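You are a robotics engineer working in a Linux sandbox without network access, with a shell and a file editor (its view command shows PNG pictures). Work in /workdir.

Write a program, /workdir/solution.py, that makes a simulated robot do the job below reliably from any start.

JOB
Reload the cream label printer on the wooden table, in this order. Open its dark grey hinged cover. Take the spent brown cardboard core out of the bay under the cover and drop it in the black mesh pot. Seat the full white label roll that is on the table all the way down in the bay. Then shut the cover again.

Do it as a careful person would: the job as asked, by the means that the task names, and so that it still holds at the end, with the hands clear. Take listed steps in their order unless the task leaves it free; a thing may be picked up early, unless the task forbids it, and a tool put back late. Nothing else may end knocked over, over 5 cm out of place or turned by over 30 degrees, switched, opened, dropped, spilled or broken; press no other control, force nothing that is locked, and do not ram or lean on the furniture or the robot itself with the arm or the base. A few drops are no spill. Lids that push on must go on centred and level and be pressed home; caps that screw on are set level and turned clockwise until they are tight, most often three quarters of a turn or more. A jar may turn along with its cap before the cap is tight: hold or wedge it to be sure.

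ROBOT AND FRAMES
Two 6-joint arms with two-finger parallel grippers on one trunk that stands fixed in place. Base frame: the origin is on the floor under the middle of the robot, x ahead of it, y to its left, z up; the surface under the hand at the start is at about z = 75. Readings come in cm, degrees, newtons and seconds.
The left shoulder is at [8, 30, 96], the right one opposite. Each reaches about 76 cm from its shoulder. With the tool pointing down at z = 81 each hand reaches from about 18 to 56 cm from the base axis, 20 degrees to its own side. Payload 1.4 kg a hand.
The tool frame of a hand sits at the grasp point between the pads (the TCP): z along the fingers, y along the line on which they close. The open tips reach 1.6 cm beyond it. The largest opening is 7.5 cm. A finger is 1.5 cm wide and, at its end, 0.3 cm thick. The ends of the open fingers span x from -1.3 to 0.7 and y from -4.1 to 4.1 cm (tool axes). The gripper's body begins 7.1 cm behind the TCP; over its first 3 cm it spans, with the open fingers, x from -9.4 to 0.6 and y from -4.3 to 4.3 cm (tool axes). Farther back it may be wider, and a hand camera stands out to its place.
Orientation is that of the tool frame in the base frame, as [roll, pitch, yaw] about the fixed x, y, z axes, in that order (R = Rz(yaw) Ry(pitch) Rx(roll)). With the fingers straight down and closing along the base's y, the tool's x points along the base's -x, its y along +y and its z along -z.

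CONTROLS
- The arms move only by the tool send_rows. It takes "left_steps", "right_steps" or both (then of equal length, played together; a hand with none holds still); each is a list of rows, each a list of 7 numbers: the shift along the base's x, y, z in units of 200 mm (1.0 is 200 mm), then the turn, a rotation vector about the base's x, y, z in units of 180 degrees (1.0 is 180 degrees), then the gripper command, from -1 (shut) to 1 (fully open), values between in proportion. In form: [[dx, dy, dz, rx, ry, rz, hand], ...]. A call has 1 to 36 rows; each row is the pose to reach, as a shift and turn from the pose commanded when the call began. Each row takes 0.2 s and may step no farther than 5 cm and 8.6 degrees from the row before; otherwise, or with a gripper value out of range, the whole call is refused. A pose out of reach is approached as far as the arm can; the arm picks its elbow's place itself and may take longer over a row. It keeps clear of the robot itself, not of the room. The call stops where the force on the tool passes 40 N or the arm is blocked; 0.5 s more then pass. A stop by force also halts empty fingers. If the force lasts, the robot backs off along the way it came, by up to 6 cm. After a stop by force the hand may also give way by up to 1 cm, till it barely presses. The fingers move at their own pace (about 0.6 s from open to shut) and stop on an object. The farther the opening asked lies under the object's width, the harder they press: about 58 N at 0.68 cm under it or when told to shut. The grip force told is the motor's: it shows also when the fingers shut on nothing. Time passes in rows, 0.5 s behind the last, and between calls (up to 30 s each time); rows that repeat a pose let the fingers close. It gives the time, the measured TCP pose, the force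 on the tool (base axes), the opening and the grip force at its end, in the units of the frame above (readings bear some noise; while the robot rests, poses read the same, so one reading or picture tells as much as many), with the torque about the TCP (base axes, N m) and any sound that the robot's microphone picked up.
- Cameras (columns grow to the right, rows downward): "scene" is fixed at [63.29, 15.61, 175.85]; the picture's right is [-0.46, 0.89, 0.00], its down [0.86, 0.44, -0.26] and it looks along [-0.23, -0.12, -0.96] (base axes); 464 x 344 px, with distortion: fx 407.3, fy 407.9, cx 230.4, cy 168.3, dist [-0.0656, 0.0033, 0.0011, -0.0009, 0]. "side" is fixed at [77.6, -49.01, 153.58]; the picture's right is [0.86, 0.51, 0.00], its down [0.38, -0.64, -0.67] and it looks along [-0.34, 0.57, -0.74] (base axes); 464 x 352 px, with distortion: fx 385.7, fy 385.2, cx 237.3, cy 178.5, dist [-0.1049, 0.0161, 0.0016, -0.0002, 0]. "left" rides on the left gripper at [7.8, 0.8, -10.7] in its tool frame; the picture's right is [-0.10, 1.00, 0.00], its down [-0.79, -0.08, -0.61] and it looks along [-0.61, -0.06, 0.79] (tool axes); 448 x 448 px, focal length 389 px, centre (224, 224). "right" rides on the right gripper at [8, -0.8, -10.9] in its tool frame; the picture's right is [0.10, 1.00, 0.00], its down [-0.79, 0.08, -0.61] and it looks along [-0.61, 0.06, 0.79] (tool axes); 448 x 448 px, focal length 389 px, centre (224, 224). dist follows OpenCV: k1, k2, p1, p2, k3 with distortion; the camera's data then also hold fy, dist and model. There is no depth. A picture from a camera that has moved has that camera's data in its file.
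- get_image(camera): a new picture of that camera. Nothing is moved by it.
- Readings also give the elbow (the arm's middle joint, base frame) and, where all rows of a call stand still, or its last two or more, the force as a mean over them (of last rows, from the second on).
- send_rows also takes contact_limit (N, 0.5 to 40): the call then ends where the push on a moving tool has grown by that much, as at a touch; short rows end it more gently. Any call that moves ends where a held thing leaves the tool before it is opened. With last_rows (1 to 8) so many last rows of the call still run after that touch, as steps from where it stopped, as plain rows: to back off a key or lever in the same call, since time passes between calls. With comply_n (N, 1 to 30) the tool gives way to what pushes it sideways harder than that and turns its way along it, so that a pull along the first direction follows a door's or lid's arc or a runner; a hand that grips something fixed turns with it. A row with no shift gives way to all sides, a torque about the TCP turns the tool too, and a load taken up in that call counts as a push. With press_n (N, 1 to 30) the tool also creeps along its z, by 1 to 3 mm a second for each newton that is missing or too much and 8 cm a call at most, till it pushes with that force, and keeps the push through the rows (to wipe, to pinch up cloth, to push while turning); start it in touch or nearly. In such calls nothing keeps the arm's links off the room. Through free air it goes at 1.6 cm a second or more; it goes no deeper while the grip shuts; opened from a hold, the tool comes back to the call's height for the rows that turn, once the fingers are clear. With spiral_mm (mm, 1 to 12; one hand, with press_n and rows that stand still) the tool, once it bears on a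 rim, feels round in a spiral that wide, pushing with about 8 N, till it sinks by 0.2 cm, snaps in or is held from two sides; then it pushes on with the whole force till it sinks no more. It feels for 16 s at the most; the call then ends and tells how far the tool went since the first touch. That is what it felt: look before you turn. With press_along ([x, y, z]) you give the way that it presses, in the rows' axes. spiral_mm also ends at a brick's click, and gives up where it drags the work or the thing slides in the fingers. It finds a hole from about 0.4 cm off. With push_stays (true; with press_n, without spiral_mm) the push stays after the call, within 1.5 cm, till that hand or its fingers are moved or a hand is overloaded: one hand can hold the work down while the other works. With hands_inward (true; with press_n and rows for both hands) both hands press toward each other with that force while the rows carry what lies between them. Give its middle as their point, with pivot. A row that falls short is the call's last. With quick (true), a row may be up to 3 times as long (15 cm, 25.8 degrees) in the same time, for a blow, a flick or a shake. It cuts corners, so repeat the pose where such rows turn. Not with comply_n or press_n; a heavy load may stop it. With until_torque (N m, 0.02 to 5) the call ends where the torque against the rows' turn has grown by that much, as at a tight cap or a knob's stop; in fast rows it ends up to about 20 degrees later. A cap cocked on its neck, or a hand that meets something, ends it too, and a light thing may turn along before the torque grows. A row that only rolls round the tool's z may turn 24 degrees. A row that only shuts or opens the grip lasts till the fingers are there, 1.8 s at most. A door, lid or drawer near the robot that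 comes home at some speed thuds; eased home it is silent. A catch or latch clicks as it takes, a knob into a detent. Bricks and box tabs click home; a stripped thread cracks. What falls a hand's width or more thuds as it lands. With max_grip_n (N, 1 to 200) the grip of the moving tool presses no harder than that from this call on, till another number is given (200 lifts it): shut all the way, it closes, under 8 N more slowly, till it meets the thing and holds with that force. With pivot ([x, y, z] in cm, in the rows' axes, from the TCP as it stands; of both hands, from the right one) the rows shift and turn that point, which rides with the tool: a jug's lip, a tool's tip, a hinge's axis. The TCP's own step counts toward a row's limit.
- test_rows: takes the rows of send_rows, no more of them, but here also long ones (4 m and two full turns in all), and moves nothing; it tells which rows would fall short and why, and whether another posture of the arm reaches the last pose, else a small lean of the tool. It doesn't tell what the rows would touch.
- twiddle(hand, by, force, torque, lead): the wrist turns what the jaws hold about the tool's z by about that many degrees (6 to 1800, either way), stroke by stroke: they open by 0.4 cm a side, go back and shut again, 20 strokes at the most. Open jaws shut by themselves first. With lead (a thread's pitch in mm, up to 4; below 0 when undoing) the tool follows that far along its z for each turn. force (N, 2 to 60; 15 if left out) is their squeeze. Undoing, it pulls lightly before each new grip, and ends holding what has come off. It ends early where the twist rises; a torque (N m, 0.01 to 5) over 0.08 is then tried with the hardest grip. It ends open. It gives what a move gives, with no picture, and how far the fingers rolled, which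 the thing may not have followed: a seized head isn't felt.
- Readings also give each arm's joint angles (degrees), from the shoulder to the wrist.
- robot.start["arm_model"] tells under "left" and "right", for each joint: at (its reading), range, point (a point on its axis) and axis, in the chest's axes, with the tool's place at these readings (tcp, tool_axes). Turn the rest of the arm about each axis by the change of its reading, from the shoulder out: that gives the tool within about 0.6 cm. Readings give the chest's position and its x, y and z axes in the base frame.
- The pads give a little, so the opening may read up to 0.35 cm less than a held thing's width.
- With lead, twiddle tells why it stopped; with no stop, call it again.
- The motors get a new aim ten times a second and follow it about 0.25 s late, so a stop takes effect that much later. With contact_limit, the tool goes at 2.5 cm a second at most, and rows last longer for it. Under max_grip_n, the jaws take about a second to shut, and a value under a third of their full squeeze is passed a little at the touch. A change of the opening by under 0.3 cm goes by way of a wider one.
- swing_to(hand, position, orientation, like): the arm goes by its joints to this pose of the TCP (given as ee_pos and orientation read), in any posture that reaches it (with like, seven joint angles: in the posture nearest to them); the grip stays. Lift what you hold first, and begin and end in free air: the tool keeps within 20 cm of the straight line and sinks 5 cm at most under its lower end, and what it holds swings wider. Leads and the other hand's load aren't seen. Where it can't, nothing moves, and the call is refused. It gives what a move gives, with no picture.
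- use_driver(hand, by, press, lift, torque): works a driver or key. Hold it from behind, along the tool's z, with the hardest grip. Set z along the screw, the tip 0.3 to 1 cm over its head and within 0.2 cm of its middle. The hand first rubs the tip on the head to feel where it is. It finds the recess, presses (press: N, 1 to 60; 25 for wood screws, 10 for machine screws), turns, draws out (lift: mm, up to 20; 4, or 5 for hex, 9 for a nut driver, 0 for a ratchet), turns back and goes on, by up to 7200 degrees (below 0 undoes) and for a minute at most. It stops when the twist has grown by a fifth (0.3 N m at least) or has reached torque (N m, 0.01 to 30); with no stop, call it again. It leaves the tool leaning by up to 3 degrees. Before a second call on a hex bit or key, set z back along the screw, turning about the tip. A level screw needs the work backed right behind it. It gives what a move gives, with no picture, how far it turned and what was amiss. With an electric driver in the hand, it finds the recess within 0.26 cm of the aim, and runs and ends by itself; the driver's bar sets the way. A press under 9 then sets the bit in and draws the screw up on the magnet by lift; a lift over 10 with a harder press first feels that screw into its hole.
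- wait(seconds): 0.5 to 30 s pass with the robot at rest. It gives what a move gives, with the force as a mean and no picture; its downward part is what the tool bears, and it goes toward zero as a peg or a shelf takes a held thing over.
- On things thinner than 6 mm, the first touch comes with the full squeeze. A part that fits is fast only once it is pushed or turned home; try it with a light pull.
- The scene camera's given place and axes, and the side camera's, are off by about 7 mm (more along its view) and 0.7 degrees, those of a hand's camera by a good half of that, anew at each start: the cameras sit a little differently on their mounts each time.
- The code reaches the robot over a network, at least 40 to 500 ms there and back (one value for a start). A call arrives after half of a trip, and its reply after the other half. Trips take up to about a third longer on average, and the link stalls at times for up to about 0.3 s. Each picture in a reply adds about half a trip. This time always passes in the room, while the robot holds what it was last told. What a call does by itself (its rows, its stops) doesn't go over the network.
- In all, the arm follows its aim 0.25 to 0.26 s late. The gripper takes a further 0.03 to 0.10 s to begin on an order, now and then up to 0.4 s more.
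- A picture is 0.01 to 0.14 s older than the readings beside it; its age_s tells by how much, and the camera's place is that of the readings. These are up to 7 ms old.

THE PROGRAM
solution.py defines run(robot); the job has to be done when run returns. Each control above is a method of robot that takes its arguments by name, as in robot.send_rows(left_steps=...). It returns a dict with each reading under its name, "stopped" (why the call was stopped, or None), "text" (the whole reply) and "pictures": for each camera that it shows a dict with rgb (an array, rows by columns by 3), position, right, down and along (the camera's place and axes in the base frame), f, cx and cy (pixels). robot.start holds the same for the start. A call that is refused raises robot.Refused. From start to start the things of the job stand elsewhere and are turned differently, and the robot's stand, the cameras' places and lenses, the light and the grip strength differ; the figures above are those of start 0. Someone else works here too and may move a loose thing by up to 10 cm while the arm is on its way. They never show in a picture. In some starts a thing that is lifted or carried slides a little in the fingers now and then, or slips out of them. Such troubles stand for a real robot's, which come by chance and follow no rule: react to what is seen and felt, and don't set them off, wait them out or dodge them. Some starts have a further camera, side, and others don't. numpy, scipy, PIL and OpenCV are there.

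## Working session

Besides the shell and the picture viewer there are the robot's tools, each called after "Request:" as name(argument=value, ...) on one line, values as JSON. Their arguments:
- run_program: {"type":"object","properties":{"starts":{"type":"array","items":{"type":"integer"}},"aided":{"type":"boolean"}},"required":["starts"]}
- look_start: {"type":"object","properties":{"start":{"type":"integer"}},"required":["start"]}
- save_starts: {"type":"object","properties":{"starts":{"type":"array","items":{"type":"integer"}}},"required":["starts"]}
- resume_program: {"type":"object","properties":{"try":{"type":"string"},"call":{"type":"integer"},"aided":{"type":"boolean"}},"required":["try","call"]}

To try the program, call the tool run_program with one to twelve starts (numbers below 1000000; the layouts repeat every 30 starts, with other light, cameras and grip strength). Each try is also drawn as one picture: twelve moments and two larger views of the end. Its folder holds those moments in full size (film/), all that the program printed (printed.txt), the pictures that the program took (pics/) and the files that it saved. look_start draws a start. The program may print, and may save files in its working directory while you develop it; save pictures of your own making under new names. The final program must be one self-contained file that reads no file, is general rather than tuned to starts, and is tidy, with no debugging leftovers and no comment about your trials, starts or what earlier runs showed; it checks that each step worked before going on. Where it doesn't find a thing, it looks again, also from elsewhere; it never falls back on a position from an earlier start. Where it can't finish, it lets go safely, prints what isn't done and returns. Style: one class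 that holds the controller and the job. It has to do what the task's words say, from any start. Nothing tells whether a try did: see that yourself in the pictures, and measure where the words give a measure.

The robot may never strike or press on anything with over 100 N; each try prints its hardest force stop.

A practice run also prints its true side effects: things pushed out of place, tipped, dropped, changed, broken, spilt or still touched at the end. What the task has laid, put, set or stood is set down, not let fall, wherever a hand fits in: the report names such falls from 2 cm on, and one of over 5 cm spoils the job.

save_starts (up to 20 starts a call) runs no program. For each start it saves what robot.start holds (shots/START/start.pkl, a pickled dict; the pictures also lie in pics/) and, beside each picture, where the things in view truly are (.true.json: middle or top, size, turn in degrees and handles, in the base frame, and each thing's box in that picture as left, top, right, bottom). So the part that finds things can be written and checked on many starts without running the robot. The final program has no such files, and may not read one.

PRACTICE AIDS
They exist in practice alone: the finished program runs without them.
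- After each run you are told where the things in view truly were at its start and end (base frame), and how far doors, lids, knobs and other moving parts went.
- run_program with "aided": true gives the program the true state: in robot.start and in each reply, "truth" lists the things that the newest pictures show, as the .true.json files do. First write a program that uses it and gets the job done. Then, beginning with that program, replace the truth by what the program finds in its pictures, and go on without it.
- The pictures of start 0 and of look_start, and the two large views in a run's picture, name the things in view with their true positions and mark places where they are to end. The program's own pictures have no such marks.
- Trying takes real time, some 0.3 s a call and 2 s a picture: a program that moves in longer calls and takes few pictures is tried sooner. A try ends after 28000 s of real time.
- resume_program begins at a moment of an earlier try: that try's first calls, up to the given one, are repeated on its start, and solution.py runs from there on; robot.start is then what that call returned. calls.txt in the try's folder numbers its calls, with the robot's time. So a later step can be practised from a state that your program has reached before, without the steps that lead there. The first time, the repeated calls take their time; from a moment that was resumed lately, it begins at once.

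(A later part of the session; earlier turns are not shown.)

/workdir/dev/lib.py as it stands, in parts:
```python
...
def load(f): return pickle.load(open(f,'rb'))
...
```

View /workdir/runs/009_start0/film.png

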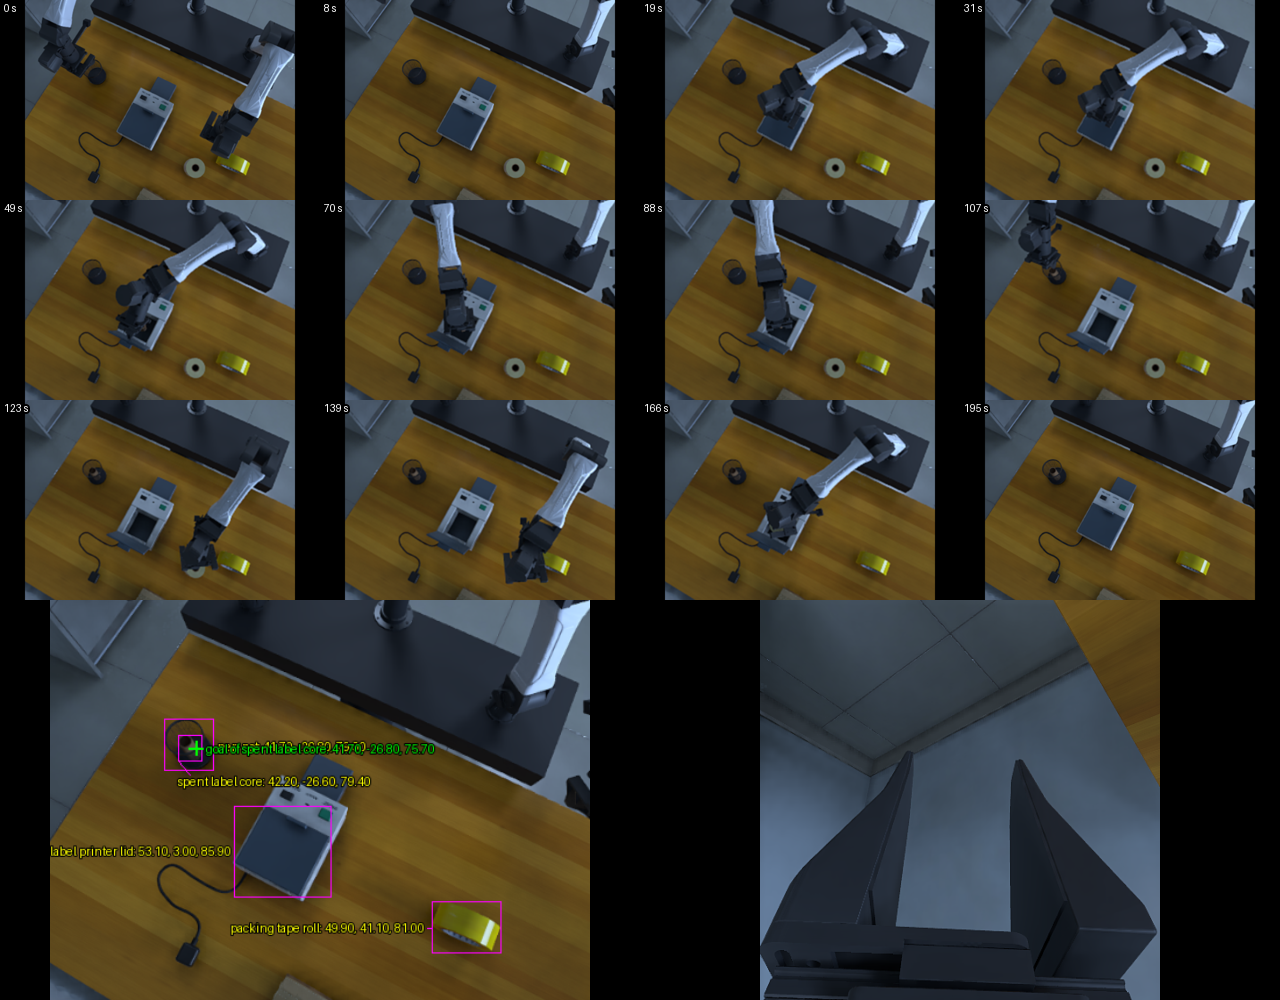

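```bash
cd /workdir/runs/009_start0; cut -c1-190 log.txt
```

```text
      TRUTH label printer lid -0.0
      TRUTH pen pot ((41.7, -26.8, 79.9), 0)
      TRUTH label roll ((58.2, 28.6, 79.0), 0)
      TRUTH label printer ((45.2, 3.0, 80.2), 0)
c1 t3.5 l park/travel n12 [23.76, 46.77, 100.73] [179.9, 19.8, -136.8] F [0.7, 0.9, 2.0] o 7.5 0.0 q4 110.8 lag [0. 0. 0.]
c2 t6.5 r park/travel n12 [23.72, -46.81, 100.65] [-179.5, 19.7, 136.8] F [3.7, -2.5, 2.5] o 7.5 0.1 q4 110.9 lag [0. 0. 0.]
c3 image right
c4 image scene
  fit001 find_printer seen 0.99 n 264 x [54.05  3.15 75.55  0.52] dx [0.25 0.35 0.55 0.52]
c5 image side
  fit002 find_printer seen 0.99 n 219 x [52.91  3.42 75.48 -0.31] dx [ 0.11 -0.38  0.48 -0.31]
c6 image scene
  fit003 find_standing seen 0.84 n 56 x [58.78 28.61] dx [-0.02 -0.19]
c7 image scene
  fit004 find_standing seen 0.99 n 56 x [ 42.72 -26.47] dx [-0.08 -0.07]
  fit005 find_standing seen 1.00 n 56 x [ 42.85 -26.23] dx [-1.15 -2.23]
c8 t13.5 l sight_printer/travel n20 [41.53, 3.05, 97.14] [-179.1, 25.1, -178.9] F [-4.7, 3.9, -2.5] o 7.5 0.0 q4 72.1 lag [0. 0. 0.]
c9 image left
  fit006 look_at_printer seen 0.99 n 289 x [ 0.5   0.01  0.13  1.28 -0.7  -1.68 -0.11] dx [ 0.5   0.01  0.13  1.28 -0.7  -1.68 -0.11]
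c10 t15.1 l lift_cover/set_opening n2 [41.52, 3.03, 97.16] [-179.3, 25.3, -179.0] F [-2.0, 1.7, -1.2] o 6.61 0.1 q4 72.1 lag [0. 0. 0.]
c11 t16.7 l sight_printer/travel n5 [47.49, 3.04, 90.9] [-178.6, 19.8, -177.0] F [-6.0, 3.8, -0.9] o 6.61 0.0 q4 57.8 lag [0. 0. 0.]
c12 image left
  fit007 look_at_printer seen 0.93 n 210 x [ 0.51  0.03  0.17  0.79 -0.66 -2.34 -0.06] dx [ 0.01  0.02  0.05 -0.49  0.04 -0.66  0.05]
c13 t18.4 l lift_cover/settle n3 [47.64, 2.92, 89.57] [-178.8, 19.7, -176.9] F [1.5, -0.2, 0.8] o 6.61 0.0 q4 59.1 lag [0. 0. 0.]
c14 t19.4 l lift_cover/settle n2 [47.41, 3.11, 88.63] [-179.1, 19.2, -177.0] F [1.8, -1.5, 2.6] o 6.61 0.0 q4 61.3 lag [-0.1   0.11 -0.54]
c15 t20.4 l lift_cover/settle n2 [47.41, 3.11, 88.63] [-179.1, 19.2, -177.0] F [-3.1, 1.0, -0.2] o 6.61 0.1 q4 61.2 lag [-0.03  0.08 -0.37]
c16 t21.3 l lift_cover/settle n2 [47.54, 3.03, 88.89] [-179.0, 19.4, -177.0] F [-5.7, 3.3, -0.9] o 6.61 0.1 q4 60.6 lag [ 0.05  0.05 -0.21]
c17 image left
  fit008 look_at_printer seen 0.92 n 204 x [ 0.52  0.02  0.16  0.88 -0.59 -2.26 -0.07] dx [ 0.01 -0.01 -0.02  0.09  0.08  0.08 -0.01]
c18 t23.0 l lift_cover/settle n3 [47.61, 3.02, 88.29] [-178.8, 19.6, -176.9] F [2.0, -1.6, 2.1] o 6.61 0.1 q4 62.1 lag [ 0.05  0.05 -0.21]
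c19 t24.0 l lift_cover/settle n2 [47.49, 3.09, 88.01] [-179.0, 19.4, -177.0] F [2.9, -1.4, 1.5] o 6.61 0.0 q4 62.6 lag [-0.03  0.1  -0.3 ]
c20 t24.9 l lift_cover/settle n2 [47.5, 3.1, 88.01] [-179.0, 19.4, -177.0] F [2.3, -1.9, 1.1] o 6.61 0.1 q4 62.6 lag [-0.02  0.09 -0.18]
c21 t25.9 l lift_cover/settle n2 [47.48, 3.08, 88.02] [-179.0, 19.4, -177.0] F [1.3, -0.5, 0.2] o 6.61 0.2 q4 62.6 lag [-0.02  0.08 -0.06]
c22 t27.0 l lift_cover/settle n2 [47.5, 3.1, 88.02] [-179.0, 19.4, -177.0] F [0.0, -0.8, 0.5] o 6.61 0.1 q4 62.6 lag [-0.01  0.08  0.05]
c23 t29.6 l lift_cover/grip n3 [47.42, 3.07, 88.08] [-179.0, 19.1, -177.0] F [-4.6, 3.3, -0.3] o 4.4 11.0 q4 62.4 lag [-0.01  0.06  0.16]
      TRUTH label printer lid 0.1
c24 t30.7 l lift_cover/grip n3 [47.42, 3.07, 88.08] [-179.0, 19.1, -177.0] F [-4.2, 3.1, -0.8] o 4.4 11.4 q4 62.4 lag [-0.01  0.06  0.16]
      TRUTH label printer lid 26.5
c25 t33.5 l open_cover/lift_cover n11 [49.22, 3.11, 93.4] [-179.4, 19.4, -177.2] F [-7.4, 4.6, -4.8] o 4.4 10.8 q4 38.1 lag [0.  0.  0.4]
c26 t34.6 l lift_cover/set_opening n2 [49.32, 3.12, 93.4] [-179.3, 19.7, -177.1] F [6.0, -3.1, 2.4] o 6.58 0.0 q4 38.4 lag [0.  0.  0.4]
c27 t35.8 l lift_cover/travel n3 [49.06, 3.26, 94.77] [-179.2, 21.1, -177.1] F [6.2, -3.2, 1.6] o 6.58 0.1 q4 40.1 lag [0. 0. 0.]
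c28 t37.2 l sight_printer/travel n4 [42.31, 3.16, 96.44] [-179.3, 23.8, -177.1] F [5.0, -4.3, 1.3] o 6.58 0.1 q4 69.3 lag [0. 0. 0.]
      TRUTH spent label core ((53.2, 3.0, 81.0), 0)
c29 image left
  fit009 look_at_printer seen 0.86 n 350 x [ 0.59  0.05  0.13  1.1  -0.13 -1.96 26.41] dx [ 0.07  0.03 -0.02  0.22  0.46  0.3   0.41]
c30 t39.1 l push_cover_open/set_opening n2 [42.29, 3.25, 96.35] [-179.4, 23.7, -177.1] F [2.1, -2.8, 0.7] o 0.36 0.2 q4 69.5 lag [0. 0. 0.]
c31 t41.1 l push_cover_open/travel n7 [44.13, 2.84, 90.23] [-177.4, 50.3, -175.3] F [-1.8, -0.5, 1.5] o 0.36 0.0 q4 107.8 lag [0. 0. 0.]
c32 t42.0 l push_cover_open/settle n2 [44.13, 2.84, 90.22] [-177.4, 50.3, -175.3] F [-0.6, -0.4, 2.5] o 0.36 0.0 q4 107.8 lag [0. 0. 0.]
c33 t43.0 l push_cover_open/settle n2 [44.21, 3.03, 89.68] [-177.6, 50.3, -175.4] F [-0.5, -0.9, 2.3] o 0.36 0.1 q4 108.5 lag [ 0.04  0.13 -0.52]
      TRUTH label printer lid 98.4
c34 t49.0 l open_cover/push_cover_open n27 [59.51, 3.31, 96.66] [-178.3, 57.4, -176.2] F [-4.6, 2.8, -1.2] o 0.36 0.0 q4 69.5 lag [ 0.04  0.13 -0.52]
      TRUTH label printer lid 102.2
c35 t50.1 l push_cover_open/settle n3 [60.26, 3.34, 96.71] [-178.2, 57.6, -175.9] F [-7.3, 2.8, -0.7] o 0.36 0.1 q4 67.3 lag [ 0.04  0.13 -0.52]
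      TRUTH label printer lid 103.8
c36 t51.1 l push_cover_open/settle n2 [60.65, 3.11, 97.21] [-177.4, 58.1, -175.3] F [-4.8, 2.4, -0.9] o 0.36 0.1 q4 65.3 lag [ 0.24  0.   -0.25]
c37 t52.2 l push_cover_open/travel n3 [56.17, 3.07, 96.06] [-179.0, 55.3, -177.1] F [3.7, -3.1, 2.0] o 0.36 0.1 q4 77.6 lag [0. 0. 0.]
c38 t53.6 l open_cover/set_opening n2 [56.16, 3.09, 96.08] [-179.0, 55.4, -176.8] F [4.2, -3.3, -0.3] o 7.5 0.1 q4 77.6 lag [0. 0. 0.]
c39 t55.5 l sight_printer/travel n7 [45.08, 9.16, 95.45] [-178.8, 30.1, 158.4] F [3.6, -1.8, 0.7] o 7.5 0.1 q4 89.4 lag [0. 0. 0.]
c40 image left
  fit010 look_at_printer seen 0.91 n 400 x [  0.49   0.17   0.31   1.24  -0.85  -2.16 104.2 ] dx [-0.1   0.11  0.18  0.14 -0.72 -0.21  2.2 ]
c41 t59.7 l park/travel n16 [23.16, 46.44, 100.26] [-179.9, 18.6, -134.4] F [-1.7, -2.0, -2.6] o 7.5 0.0 q4 112.0 lag [0. 0. 0.]
c42 t64.5 r sight_printer/travel n21 [45.84, -3.37, 96.32] [179.9, 30.5, -149.9] F [-5.1, -4.0, -2.4] o 7.5 0.0 q4 76.2 lag [0. 0. 0.]
c43 image right
  fit011 look_at_printer seen 0.97 n 345 x [  0.76  -0.27   0.11   1.67   0.68  -1.61 105.09] dx [ 0.76 -0.27  0.11  1.67  0.68 -1.61  0.89]
c44 t66.1 r take_core/set_opening n2 [45.81, -3.39, 96.31] [-180.0, 30.4, -149.9] F [-4.5, -3.3, -2.0] o 5.4 0.0 q4 76.2 lag [0. 0. 0.]
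c45 t67.8 r sight_printer/travel n5 [51.31, 1.62, 90.56] [-178.0, 31.6, -142.6] F [-6.4, -3.8, -1.5] o 5.4 0.1 q4 59.1 lag [0. 0. 0.]
c46 image right
  fit012 look_at_printer seen 0.93 n 226 x [  0.73  -0.3    0.07   1.55   1.2   -1.53 105.15] dx [-0.03 -0.03 -0.04 -0.12  0.52  0.08  0.06]
c47 t69.8 r take_core/settle n5 [52.87, 2.91, 87.81] [-177.9, 31.9, -142.5] F [-6.3, -4.9, -0.8] o 5.4 0.1 q4 53.8 lag [0. 0. 0.]
c48 t70.8 r take_core/settle n2 [52.98, 3.19, 87.62] [-177.9, 32.0, -142.3] F [-4.0, -3.9, -0.3] o 5.4 0.0 q4 52.9 lag [ 0.06  0.21 -0.26]
c49 image right
  fit013 look_at_printer seen 0.80 n 164 x [  0.69  -0.32   0.07   1.55   1.42  -1.37 105.1 ] dx [-0.05 -0.02 -0.    0.    0.22  0.16 -0.05]
  fit014 look_at_thing seen 0.65 n 79 x [54.1   3.2   0.08  1.54  1.39] dx [ 0.04  0.04  0.01 -0.01 -0.02]
c50 t72.7 r take_core/settle n3 [53.36, 3.46, 86.24] [-177.6, 33.0, -142.0] F [-0.5, -0.6, 2.3] o 5.4 0.1 q4 55.0 lag [ 0.06  0.21 -0.26]
c51 t73.8 r take_core/settle n2 [53.03, 3.27, 85.19] [-177.7, 32.3, -142.0] F [3.0, 3.1, 1.4] o 5.4 0.0 q4 57.3 lag [-0.19  0.06 -0.62]
c52 t74.7 r take_core/settle n2 [52.98, 3.23, 85.19] [-177.7, 32.1, -142.0] F [1.2, 0.3, 0.0] o 5.4 0.0 q4 57.2 lag [-0.18  0.05 -0.19]
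c53 t75.7 r take_core/settle n2 [52.77, 3.07, 85.2] [-177.7, 31.5, -142.0] F [-0.7, -1.6, -1.9] o 5.4 0.1 q4 57.0 lag [-0.14  0.07  0.24]
c54 t76.7 r take_core/settle n2 [53.08, 3.25, 86.07] [-177.7, 32.1, -142.0] F [-1.6, -2.1, -1.2] o 5.4 0.0 q4 55.2 lag [0.07 0.21 0.67]
c55 image right
  fit015 look_at_printer seen 0.82 n 121 x [  0.62  -0.29   0.02   1.67   1.43  -1.39 105.08] dx [-0.07  0.03 -0.06  0.14  0.04 -0.03 -0.02]
  fit016 look_at_thing seen 0.66 n 65 x [53.98  3.15 -0.06  1.63  1.36] dx [-0.11 -0.05 -0.08 -0.05 -0.08]
c56 t78.6 r take_core/settle n4 [53.13, 3.3, 85.2] [-177.6, 32.5, -141.9] F [-0.7, -0.8, 0.7] o 5.4 0.0 q4 57.3 lag [0.04 0.22 0.44]
c57 t79.8 r take_core/settle n3 [53.04, 3.25, 84.46] [-177.6, 32.6, -141.9] F [-2.3, -1.1, 1.3] o 5.4 0.1 q4 59.0 lag [-0.07  0.12 -0.24]
c58 t80.7 r take_core/settle n2 [52.97, 3.19, 84.21] [-177.6, 32.5, -141.9] F [1.8, 1.6, 1.8] o 5.4 0.0 q4 59.6 lag [-0.1   0.06 -0.36]
      TRUTH spent label core ((53.3, 3.0, 81.0), 0)
c59 t83.3 r take/grip n3 [52.94, 3.13, 84.16] [-177.4, 32.3, -141.9] F [0.8, 1.2, 1.8] o 2.86 21.9 q4 59.6 lag [-0.1   0.06 -0.36]
c60 t84.4 r take/grip n3 [52.94, 3.14, 84.16] [-177.4, 32.3, -141.9] F [2.2, 1.6, 1.1] o 2.86 21.5 q4 59.6 lag [-0.1   0.06 -0.36]
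      TRUTH spent label core ((53.2, 2.9, 90.8), 1)
c61 t88.0 r remove_core/carry n15 [52.86, 2.87, 94.08] [-177.4, 32.7, -141.9] F [-1.1, -0.4, -2.3] o 2.83 20.5 q4 39.4 lag [0.  0.  0.5]
c62 image right
  fit017 look_at_load seen 0.73 n 66 x [-1.03  0.01 -0.29  0.43 -0.19] dx [-0.11  0.01  0.19  0.43 -0.19]
      TRUTH spent label core ((35.1, -26.5, 92.6), 3)
c63 t94.3 r remove_core/carry n28 [34.73, -26.61, 95.59] [-177.8, 33.5, -171.6] F [2.6, 1.1, 1.2] o 2.83 20.8 q4 128.0 lag [0.  0.  0.5]
c64 image right
  fit018 look_at_load seen 0.43 n 66 x [-0.7  -0.1  -0.72  0.51 -0.62] dx [ 0.33 -0.11 -0.43  0.51 -0.62]
  fit019 look_at_thing seen 0.94 n 62 x [ 42.49 -27.19   0.29   2.01   0.35] dx [-0.35 -0.96  0.34  0.39 -1.01]
      TRUTH spent label core ((41.4, -26.7, 90.4), 0)
c65 t97.0 r remove_core/settle n9 [41.19, -26.8, 93.36] [-177.3, 31.0, -171.5] F [-2.8, 1.0, -1.6] o 2.83 20.5 q4 117.4 lag [0.  0.  0.5]
      TRUTH spent label core ((41.7, -26.7, 90.2), 0)
c66 t98.0 r remove_core/settle n2 [41.49, -26.79, 93.23] [-177.3, 30.9, -171.5] F [-3.4, -0.4, -1.4] o 2.83 20.1 q4 116.9 lag [0.34 0.04 0.26]
c67 image right
  fit020 look_at_thing seen 0.97 n 39 x [ 42.36 -27.24   0.05   1.95   0.15] dx [-0.13 -0.04 -0.24 -0.06 -0.2 ]
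      TRUTH spent label core ((42.2, -26.7, 85.7), 1)
c68 t100.2 r remove_core/settle n7 [41.9, -26.75, 88.7] [-177.3, 31.7, -171.4] F [-0.2, 0.6, 2.1] o 2.83 20.5 q4 124.1 lag [0.34 0.04 0.26]
      TRUTH spent label core ((41.9, -26.7, 85.2), 1)
c69 t101.2 r remove_core/settle n2 [41.64, -26.81, 88.17] [-177.3, 31.6, -171.4] F [0.8, 0.0, 1.7] o 2.83 20.3 q4 125.4 lag [ 0.04  0.01 -0.29]
c70 image right
  fit021 look_at_thing seen 0.91 n 68 x [ 42.55 -27.19   0.18   1.78   0.4 ] dx [ 0.19  0.04  0.13 -0.17  0.26]
      TRUTH spent label core ((42.1, -26.7, 80.9), 1)
c71 t103.1 r remove_core/settle n6 [41.85, -26.76, 83.79] [-177.4, 31.8, -171.5] F [-0.1, 1.0, 0.5] o 2.83 20.7 q4 130.3 lag [ 0.04  0.01 -0.29]
c72 image right
  fit022 look_at_thing seen 0.81 n 83 x [ 42.65 -27.15   0.22   2.28  -0.02] dx [ 0.1   0.04  0.04  0.49 -0.42]
      TRUTH spent label core ((42.2, -26.6, 79.4), 0)
c73 t104.5 r let_go/set_opening n2 [41.86, -26.74, 83.76] [-177.5, 31.9, -171.5] F [0.0, 1.0, 2.5] o 4.23 0.0 q4 130.4 lag [ 0.04  0.01 -0.29]
c74 t106.7 r remove_core/travel n8 [41.69, -26.71, 89.21] [-177.5, 30.9, -171.4] F [0.0, 0.3, -3.1] o 4.23 0.0 q4 123.0 lag [0. 0. 0.]
c75 image right
c76 t109.9 r park/travel n13 [23.07, -46.54, 100.19] [-177.9, 21.7, 139.1] F [-1.5, 2.6, -2.3] o 4.23 0.1 q4 114.9 lag [0. 0. 0.]
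c77 image scene
  fit023 find_standing seen 0.84 n 56 x [58.78 28.61] dx [-0.02 -0.19]
  fit024 find_standing seen 0.40 n 63 x [49.74 42.02] dx [ 0.14 -0.38]
c78 t111.7 l take_roll/set_opening n2 [23.26, 46.53, 100.41] [-179.8, 18.9, -134.4] F [-1.0, -1.0, -0.9] o 7.5 0.1 q4 111.6 lag [0. 0. 0.]
c79 t116.1 l take_roll/travel n19 [54.13, 25.87, 89.96] [-178.6, 31.1, -148.5] F [-0.7, -0.7, 1.3] o 7.5 0.0 q4 82.4 lag [0. 0. 0.]
c80 image left
  fit025 look_at_thing seen 0.90 n 154 x [58.53 28.7  -0.09  0.76  0.16] dx [-0.25  0.09 -0.4  -0.49  1.01]
c81 t118.5 l take_roll/settle n8 [54.68, 26.35, 86.21] [-178.2, 32.0, -148.3] F [0.2, -0.6, 2.1] o 7.5 0.1 q4 87.5 lag [0. 0. 0.]
c82 t119.5 l take_roll/settle n2 [54.54, 26.7, 85.65] [-178.4, 32.0, -148.4] F [-0.2, -0.7, 1.9] o 7.5 0.0 q4 88.5 lag [-0.09  0.23 -0.51]
c83 image left
  fit026 look_at_thing seen 0.90 n 182 x [58.65 28.79  0.19  0.61  0.72] dx [ 0.12  0.09  0.28 -0.14  0.55]
c84 t121.7 l take_roll/settle n7 [54.77, 26.76, 82.49] [-177.9, 32.7, -148.2] F [0.0, -0.2, 1.7] o 7.5 0.1 q4 92.3 lag [-0.09  0.23 -0.51]
c85 t122.6 l take_roll/settle n2 [54.8, 26.74, 82.27] [-178.0, 32.7, -148.2] F [0.2, 0.2, 0.6] o 7.5 0.0 q4 92.3 lag [-0.16  0.21 -0.7 ]
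c86 t123.6 l take_roll/settle n2 [54.6, 26.77, 82.07] [-178.1, 32.6, -148.3] F [0.6, -0.2, 1.4] o 7.5 0.1 q4 92.8 lag [-0.25  0.21 -0.71]
c87 t124.5 l take_roll/settle n2 [54.6, 26.79, 82.06] [-178.1, 32.5, -148.3] F [-0.1, -0.7, 0.3] o 7.5 0.1 q4 92.8 lag [-0.19  0.18 -0.58]
c88 t125.5 l take_roll/settle n2 [54.58, 26.74, 82.07] [-178.2, 32.5, -148.3] F [-2.4, -1.1, 0.3] o 7.5 0.0 q4 92.8 lag [-0.13  0.14 -0.44]
c89 image left
  fit027 look_at_thing seen 0.79 n 184 x [58.71 28.77  0.26  0.72  0.76] dx [ 0.06 -0.01  0.06  0.11  0.04]
c90 t127.3 l take_roll/settle n5 [56.22, 27.66, 82.31] [-178.4, 32.9, -148.2] F [-5.0, -0.3, 0.9] o 7.5 0.1 q4 87.7 lag [-0.05  0.14 -0.31]
c91 t128.3 l take_roll/settle n2 [56.22, 27.64, 82.3] [-178.4, 32.9, -148.2] F [-5.6, 0.6, 0.8] o 7.5 0.0 q4 87.7 lag [-0.04  0.04 -0.41]
c92 t129.3 l take_roll/settle n2 [56.21, 27.53, 82.28] [-178.4, 32.9, -148.3] F [-4.9, -0.1, 0.9] o 7.5 0.0 q4 87.7 lag [-0.03 -0.05 -0.5 ]
c93 image left
  fit028 look_at_thing seen 0.77 n 173 x [58.77 28.71  0.24  0.8   0.65] dx [ 0.06 -0.06 -0.01  0.08 -0.11]
c94 t131.1 l take_roll/settle n5 [57.7, 28.2, 82.07] [-178.7, 32.8, -148.3] F [-5.2, 0.0, 0.3] o 7.5 0.1 q4 82.3 lag [-0.03 -0.05 -0.5 ]
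c95 t132.1 l take_roll/settle n2 [57.89, 28.3, 82.14] [-178.8, 32.8, -148.3] F [-5.1, 0.1, -0.7] o 7.5 0.1 q4 81.5 lag [ 0.1   0.05 -0.4 ]
c96 image left
  fit029 look_at_thing seen 0.84 n 141 x [58.82 28.82  0.2   0.76  0.56] dx [ 0.05  0.1  -0.04 -0.04 -0.08]
      TRUTH label roll ((58.3, 28.6, 79.0), 0)
c97 t133.7 l take/grip n3 [57.87, 28.35, 82.13] [-178.8, 32.6, -148.5] F [-5.9, 0.1, 0.3] o 7.28 41.3 q4 81.4 lag [ 0.1   0.05 -0.4 ]
c98 t134.9 l take/grip n3 [57.88, 28.35, 82.13] [-178.8, 32.6, -148.5] F [-5.5, 0.2, 0.6] o 7.28 41.7 q4 81.4 lag [ 0.1   0.05 -0.4 ]
      TRUTH label roll ((57.4, 28.6, 90.6), 3)
c99 t138.7 l load_roll/carry n16 [57.18, 28.37, 93.84] [179.2, 30.1, -149.6] F [-1.8, -0.1, -4.0] o 7.28 42.1 q4 60.2 lag [0. 0. 1.]
c100 image left
  fit030 look_at_load seen 0.71 n 139 x [-0.79 -0.   -0.28  0.04  0.57] dx [ 0.03 -0.   -0.01  0.04  0.57]
      TRUTH label roll ((49.1, 7.5, 91.6), 2)
c101 t143.7 l load_roll/carry n21 [48.58, 7.85, 94.88] [-179.3, 32.0, 133.8] F [-5.0, 2.6, -3.9] o 7.28 41.6 q4 79.3 lag [0. 0. 1.]
c102 image left
  fit031 look_at_load seen 0.80 n 139 x [-0.8  -0.   -0.28 -0.05 -0.17] dx [-0.01 -0.    0.   -0.05 -0.17]
  fit032 look_at_printer seen 0.93 n 181 x [  0.77   0.49   0.15   0.81  -1.55  -1.73 104.79] dx [ 0.28  0.32 -0.05  0.05 -2.11  0.43 -0.29]
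      TRUTH label roll ((52.8, 3.2, 90.8), 2)
c103 t146.6 l load_roll/settle n9 [52.39, 3.55, 94.18] [-177.5, 30.7, 133.7] F [-6.5, 4.2, -4.5] o 7.28 41.2 q4 53.9 lag [0. 0. 1.]
      TRUTH label roll ((53.3, 2.8, 90.8), 2)
c104 t147.6 l load_roll/settle n2 [52.83, 3.15, 94.17] [-177.5, 30.7, 133.7] F [-5.0, 3.6, -4.1] o 7.28 41.2 q4 50.6 lag [ 0.43 -0.38  0.94]
c105 image left
  fit033 look_at_load seen 0.80 n 139 x [-0.79 -0.   -0.29 -0.02  0.1 ] dx [ 0.01  0.   -0.01 -0.02  0.1 ]
  fit034 look_at_printer seen 0.81 n 89 x [  0.92   0.61   0.13   0.42  -1.27  -2.37 104.74] dx [ 0.15  0.12 -0.02 -0.39  0.28 -0.64 -0.05]
      TRUTH label roll ((52.8, 2.9, 86.6), 3)
c106 t149.8 l load_roll/settle n6 [52.46, 3.17, 90.07] [-177.3, 29.6, 134.2] F [4.4, -1.9, -1.6] o 7.28 41.1 q4 59.9 lag [ 0.43 -0.38  0.94]
      TRUTH label roll ((53.2, 2.6, 87.7), 3)
c107 t150.8 l load_roll/settle n2 [52.77, 2.93, 91.1] [-177.6, 30.4, 134.0] F [-4.0, 2.6, -2.3] o 7.28 41.6 q4 57.6 lag [ 0.7  -0.57  1.43]
      TRUTH label roll ((53.2, 2.6, 87.7), 2)
c108 t151.8 l load_roll/settle n2 [52.79, 2.92, 91.09] [-177.6, 30.5, 134.0] F [-1.1, 1.4, -0.7] o 7.28 40.8 q4 57.6 lag [ 0.73 -0.59  1.14]
      TRUTH label roll ((53.4, 2.5, 87.7), 2)
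c109 t152.7 l load_roll/settle n2 [52.91, 2.84, 91.04] [-177.7, 30.8, 133.9] F [2.3, -0.5, -0.4] o 7.28 40.8 q4 57.8 lag [ 0.75 -0.59  0.85]
      TRUTH label roll ((53.2, 2.6, 87.2), 2)
c110 t153.7 l load_roll/settle n2 [52.8, 2.93, 90.53] [-177.6, 30.5, 134.0] F [0.6, -0.1, -1.1] o 7.28 41.7 q4 58.9 lag [ 0.68 -0.54  0.61]
c111 image left
  fit035 look_at_load seen 0.85 n 139 x [-0.78 -0.   -0.3   0.06 -0.03] dx [ 0.01 -0.   -0.01  0.06 -0.03]
  fit036 look_at_printer seen 0.85 n 94 x [  0.8    0.79   0.25   0.6   -0.67  -2.96 104.73] dx [-0.13  0.18  0.11  0.18  0.6  -0.59 -0.01]
      TRUTH label roll ((53.4, 2.5, 82.6), 2)
c112 t156.1 l load_roll/settle n7 [52.92, 2.83, 85.98] [-178.1, 30.9, 134.5] F [-5.9, 3.0, -3.0] o 7.28 41.6 q4 67.6 lag [ 0.68 -0.54  0.61]
c113 image left
  fit037 look_at_load seen 0.39 n 142 x [-0.71  0.   -0.68  0.17 -3.38] dx [ 0.07  0.01 -0.38  0.17 -3.38]
  fit038 look_at_printer seen 0.72 n 74 x [  0.79   0.83   0.16   0.46  -1.19  -3.08 104.72] dx [-0.01  0.03 -0.08 -0.14 -0.52 -0.12 -0.02]
      TRUTH label roll ((53.7, 2.3, 81.1), 2)
c114 t158.8 l load_roll/settle n7 [53.15, 2.53, 84.44] [-178.2, 31.1, 134.4] F [3.3, -0.4, 1.5] o 7.28 42.0 q4 68.4 lag [ 0.68 -0.54  0.61]
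      TRUTH label roll ((54.0, 2.0, 81.1), 1)
c115 t159.9 l load_roll/settle n3 [53.46, 2.36, 84.34] [-178.4, 32.3, 134.3] F [6.1, -2.7, 2.5] o 7.28 41.5 q4 69.2 lag [ 0.53 -0.42  0.18]
c116 t161.2 l load_roll/settle n3 [53.36, 2.4, 84.34] [-178.7, 33.2, 134.1] F [8.6, -3.8, 2.8] o 7.28 41.5 q4 71.6 lag [ 0.15 -0.16 -0.18]
      TRUTH label roll ((53.9, 2.1, 81.1), 2)
c117 t162.3 l load_roll/settle n3 [53.29, 2.48, 84.34] [-179.0, 33.9, 134.0] F [4.7, -2.4, 3.0] o 7.28 41.3 q4 73.5 lag [-0.17  0.07 -0.54]
      TRUTH label printer lid 103.9
      TRUTH label roll ((53.9, 2.0, 81.0), 0)
c118 t163.3 l let_go/set_opening n2 [53.06, 2.73, 83.79] [-179.0, 33.5, 134.1] F [-3.6, 1.5, 0.7] o 7.5 0.1 q4 74.7 lag [-0.43  0.24 -0.91]
      TRUTH label roll ((53.6, 2.1, 81.0), 0)
c119 t165.9 l <module>/load_roll n10 [52.42, 3.18, 86.75] [-178.9, 32.5, 134.3] F [-0.2, -1.0, -3.2] o 7.5 0.0 q4 72.6 lag [-0.43  0.24 -0.91]
c120 t167.2 l sight_printer/travel n4 [49.4, 4.75, 91.44] [-179.3, 33.6, 134.0] F [5.0, -2.2, 0.5] o 7.5 0.0 q4 80.9 lag [0. 0. 0.]
c121 image left
  fit039 look_at_printer seen 0.96 n 210 x [  0.82   0.5    0.2    0.97  -1.34  -2.01 104.59] dx [ 0.03 -0.32  0.04  0.51 -0.15  1.06 -0.13]
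c122 t169.0 l shut_cover/set_opening n2 [49.24, 4.83, 91.38] [-179.0, 33.1, 134.2] F [4.0, -2.4, 0.2] o 0.22 0.2 q4 80.9 lag [0. 0. 0.]
      TRUTH label printer lid 103.0
      TRUTH label printer ((45.3, 3.0, 80.2), 0)
c123 t173.3 l shut_cover/travel n19 [65.01, 9.08, 94.63] [-174.7, 75.0, 123.4] F [-6.3, 2.7, 0.6] o 0.22 0.1 q4 72.0 lag [0. 0. 0.]
      TRUTH label printer lid 14.1
c124 t178.3 l <module>/shut_cover n22 [50.5, 7.87, 90.13] [-178.2, 36.9, 134.8] F [-3.9, 2.0, -0.5] o 0.22 0.1 q4 88.7 lag [0. 0. 0.]
      TRUTH label printer lid -0.0
c125 t181.3 l <module>/shut_cover n12 [50.02, 7.74, 88.29] [-178.2, 35.2, 138.4] F [0.7, 0.1, 1.6] o 0.22 0.0 q4 91.0 lag [0. 0. 0.] heard: click
c126 t182.3 l shut_cover/settle n2 [49.95, 7.79, 88.11] [-178.2, 35.2, 138.4] F [0.3, 0.8, 1.2] o 0.22 0.1 q4 91.3 lag [0. 0. 0.]
c127 t183.6 l shut_cover/settle n4 [49.94, 7.74, 87.8] [-178.2, 35.4, 138.4] F [-0.2, 0.1, 1.2] o 0.22 0.0 q4 92.1 lag [-0.08 -0.02 -0.49]
c128 t184.8 l shut_cover/settle n3 [49.96, 7.76, 87.78] [-178.3, 35.5, 138.4] F [1.9, 0.5, 5.1] o 0.22 0.0 q4 92.2 lag [-0.16  0.   -0.75]
c129 t185.9 l shut_cover/settle n3 [49.95, 7.74, 87.76] [-178.3, 35.6, 138.4] F [2.7, -0.1, 6.1] o 0.22 0.1 q4 92.4 lag [-0.25  0.   -0.99]
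c130 t187.9 l shut_cover/travel n7 [49.77, 7.89, 91.24] [-177.6, 33.8, 138.8] F [0.5, -0.2, -3.1] o 0.22 0.1 q4 85.4 lag [0. 0. 0.]
c131 t189.3 l shut_cover/set_opening n2 [49.81, 7.87, 91.5] [-177.6, 33.8, 138.8] F [1.8, -0.1, -0.8] o 7.5 0.0 q4 84.7 lag [0. 0. 0.]
c132 t190.6 l sight_printer/travel n4 [44.11, 7.69, 92.45] [-178.3, 29.0, 158.3] F [2.2, -2.6, 0.1] o 7.5 0.1 q4 93.8 lag [0. 0. 0.]
c133 image left
  fit040 look_at_printer seen 0.89 n 286 x [ 0.57  0.05  0.2   1.91 -1.54 -1.83 -0.21] dx [-0.25 -0.46 -0.01  0.94 -0.19  0.19 -0.21]
c134 t195.1 l park/travel n17 [23.18, 46.84, 100.35] [180.0, 17.8, -134.9] F [-1.9, -3.6, -3.4] o 7.5 0.0 q4 110.6 lag [0. 0. 0.]
cover -0.20642335053530536 camera {'left': (array([  8.48,   0.83, -11.52]), np.float64(0.9875)), 'right': (array([  7.8 ,  -0.93, -10.77]), np.float64(0.9375))} clutter [(array([50. , 39.5,
```

```bash
cd /workdir; python3 - <<'E'
import json,glob
for s in (0,1,2,3,4,5):
    f=sorted(glob.glob(f'shots/{s}/pics/*scene*.true.json')+glob.glob(f'shots/{s}/*scene*.true.json'))[0]
    d=json.load(open(f))
    d=d if isinstance(d,list) else d.get('things',d)
    for t in d:
        if t['name'] in('label roll','pen pot'): print(s,t)
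E
cd runs/009_start0; python3 - <<'E'
import cv2,glob,numpy as np
fs=[glob.glob(f'f{n:03d}_*.jpg')[0] for n in (14,17,18,20,22,26,28,29,30,34,37,39)]
ims=[cv2.imread(f) for f in fs]
cv2.imwrite('/workdir/dev/m.png',np.vstack([np.hstack(ims[i:i+4]) for i in range(0,12,4)]))
E
```

```text
0 {'name': 'pen pot', 'centre': [41.7, -26.8, 79.9], 'size': [8.0, 8.0, 9.8], 'yaw': 41.0, 'tilt': 0, 'foot_top_z': [75.0, 84.8], 'box': [101, 102, 140, 146]}
0 {'name': 'label roll', 'centre': [58.2, 28.6, 79.0], 'size': [7.3, 7.1, 8.0], 'yaw': -86.0, 'tilt': 0, 'foot_top_z': [75.0, 83.0], 'box': [272, 271, 310, 307]}
1 {'name': 'pen pot', 'centre': [58.0, -11.6, 79.9], 'size': [8.0, 8.0, 9.8], 'yaw': 152.0, 'tilt': 0, 'foot_top_z': [75.0, 84.8], 'box': [321, 225, 367, 263]}
1 {'name': 'label roll', 'centre': [41.2, 36.8, 79.0], 'size': [7.3, 7.1, 8.0], 'yaw': 7.0, 'tilt': 0, 'foot_top_z': [75.0, 83.0], 'box': [179, 71, 207, 109]}
2 {'name': 'pen pot', 'centre': [44.3, -11.7, 79.9], 'size': [8.0, 8.0, 9.8], 'yaw': 15.0, 'tilt': 0, 'foot_top_z': [75.0, 84.8], 'box': [263, 189, 307, 240]}
2 {'name': 'label roll', 'centre': [57.4, 24.1, 79.0], 'size': [7.3, 7.1, 8.0], 'yaw': 8.0, 'tilt': 0, 'foot_top_z': [75.0, 83.0], 'box': [123, 110, 161, 153]}
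3 {'name': 'pen pot', 'centre': [53.3, -22.6, 79.9], 'size': [8.0, 8.0, 9.8], 'yaw': 20.0, 'tilt': 0, 'foot_top_z': [75.0, 84.8], 'box': [181, 46, 215, 92]}
3 {'name': 'label roll', 'centre': [40.5, 23.1, 79.0], 'size': [7.3, 7.1, 8.0], 'yaw': -159.0, 'tilt': 0, 'foot_top_z': [75.0, 83.0], 'box': [179, 245, 213, 277]}
4 {'name': 'pen pot', 'centre': [45.0, -15.5, 79.9], 'size': [8.0, 8.0, 9.8], 'yaw': 17.0, 'tilt': 0, 'foot_top_z': [75.0, 84.8], 'box': [236, 66, 268, 105]}
4 {'name': 'label roll', 'centre': [38.8, 28.8, 79.0], 'size': [7.3, 7.1, 8.0], 'yaw': -156.0, 'tilt': 0, 'foot_top_z': [75.0, 83.0], 'box': [144, 204, 174, 233]}
5 {'name': 'pen pot', 'centre': [49.7, -28.8, 79.9], 'size': [8.0, 8.0, 9.8], 'yaw': 54.0, 'tilt': 0, 'foot_top_z': [75.0, 84.8], 'box': [316, 86, 356, 131]}
5 {'name': 'label roll', 'centre': [45.6, 17.6, 79.0], 'size': [7.3, 7.1, 8.0], 'yaw': -160.0, 'tilt': 0, 'foot_top_z': [75.0, 83.0], 'box': [126, 155, 165, 191]}
```

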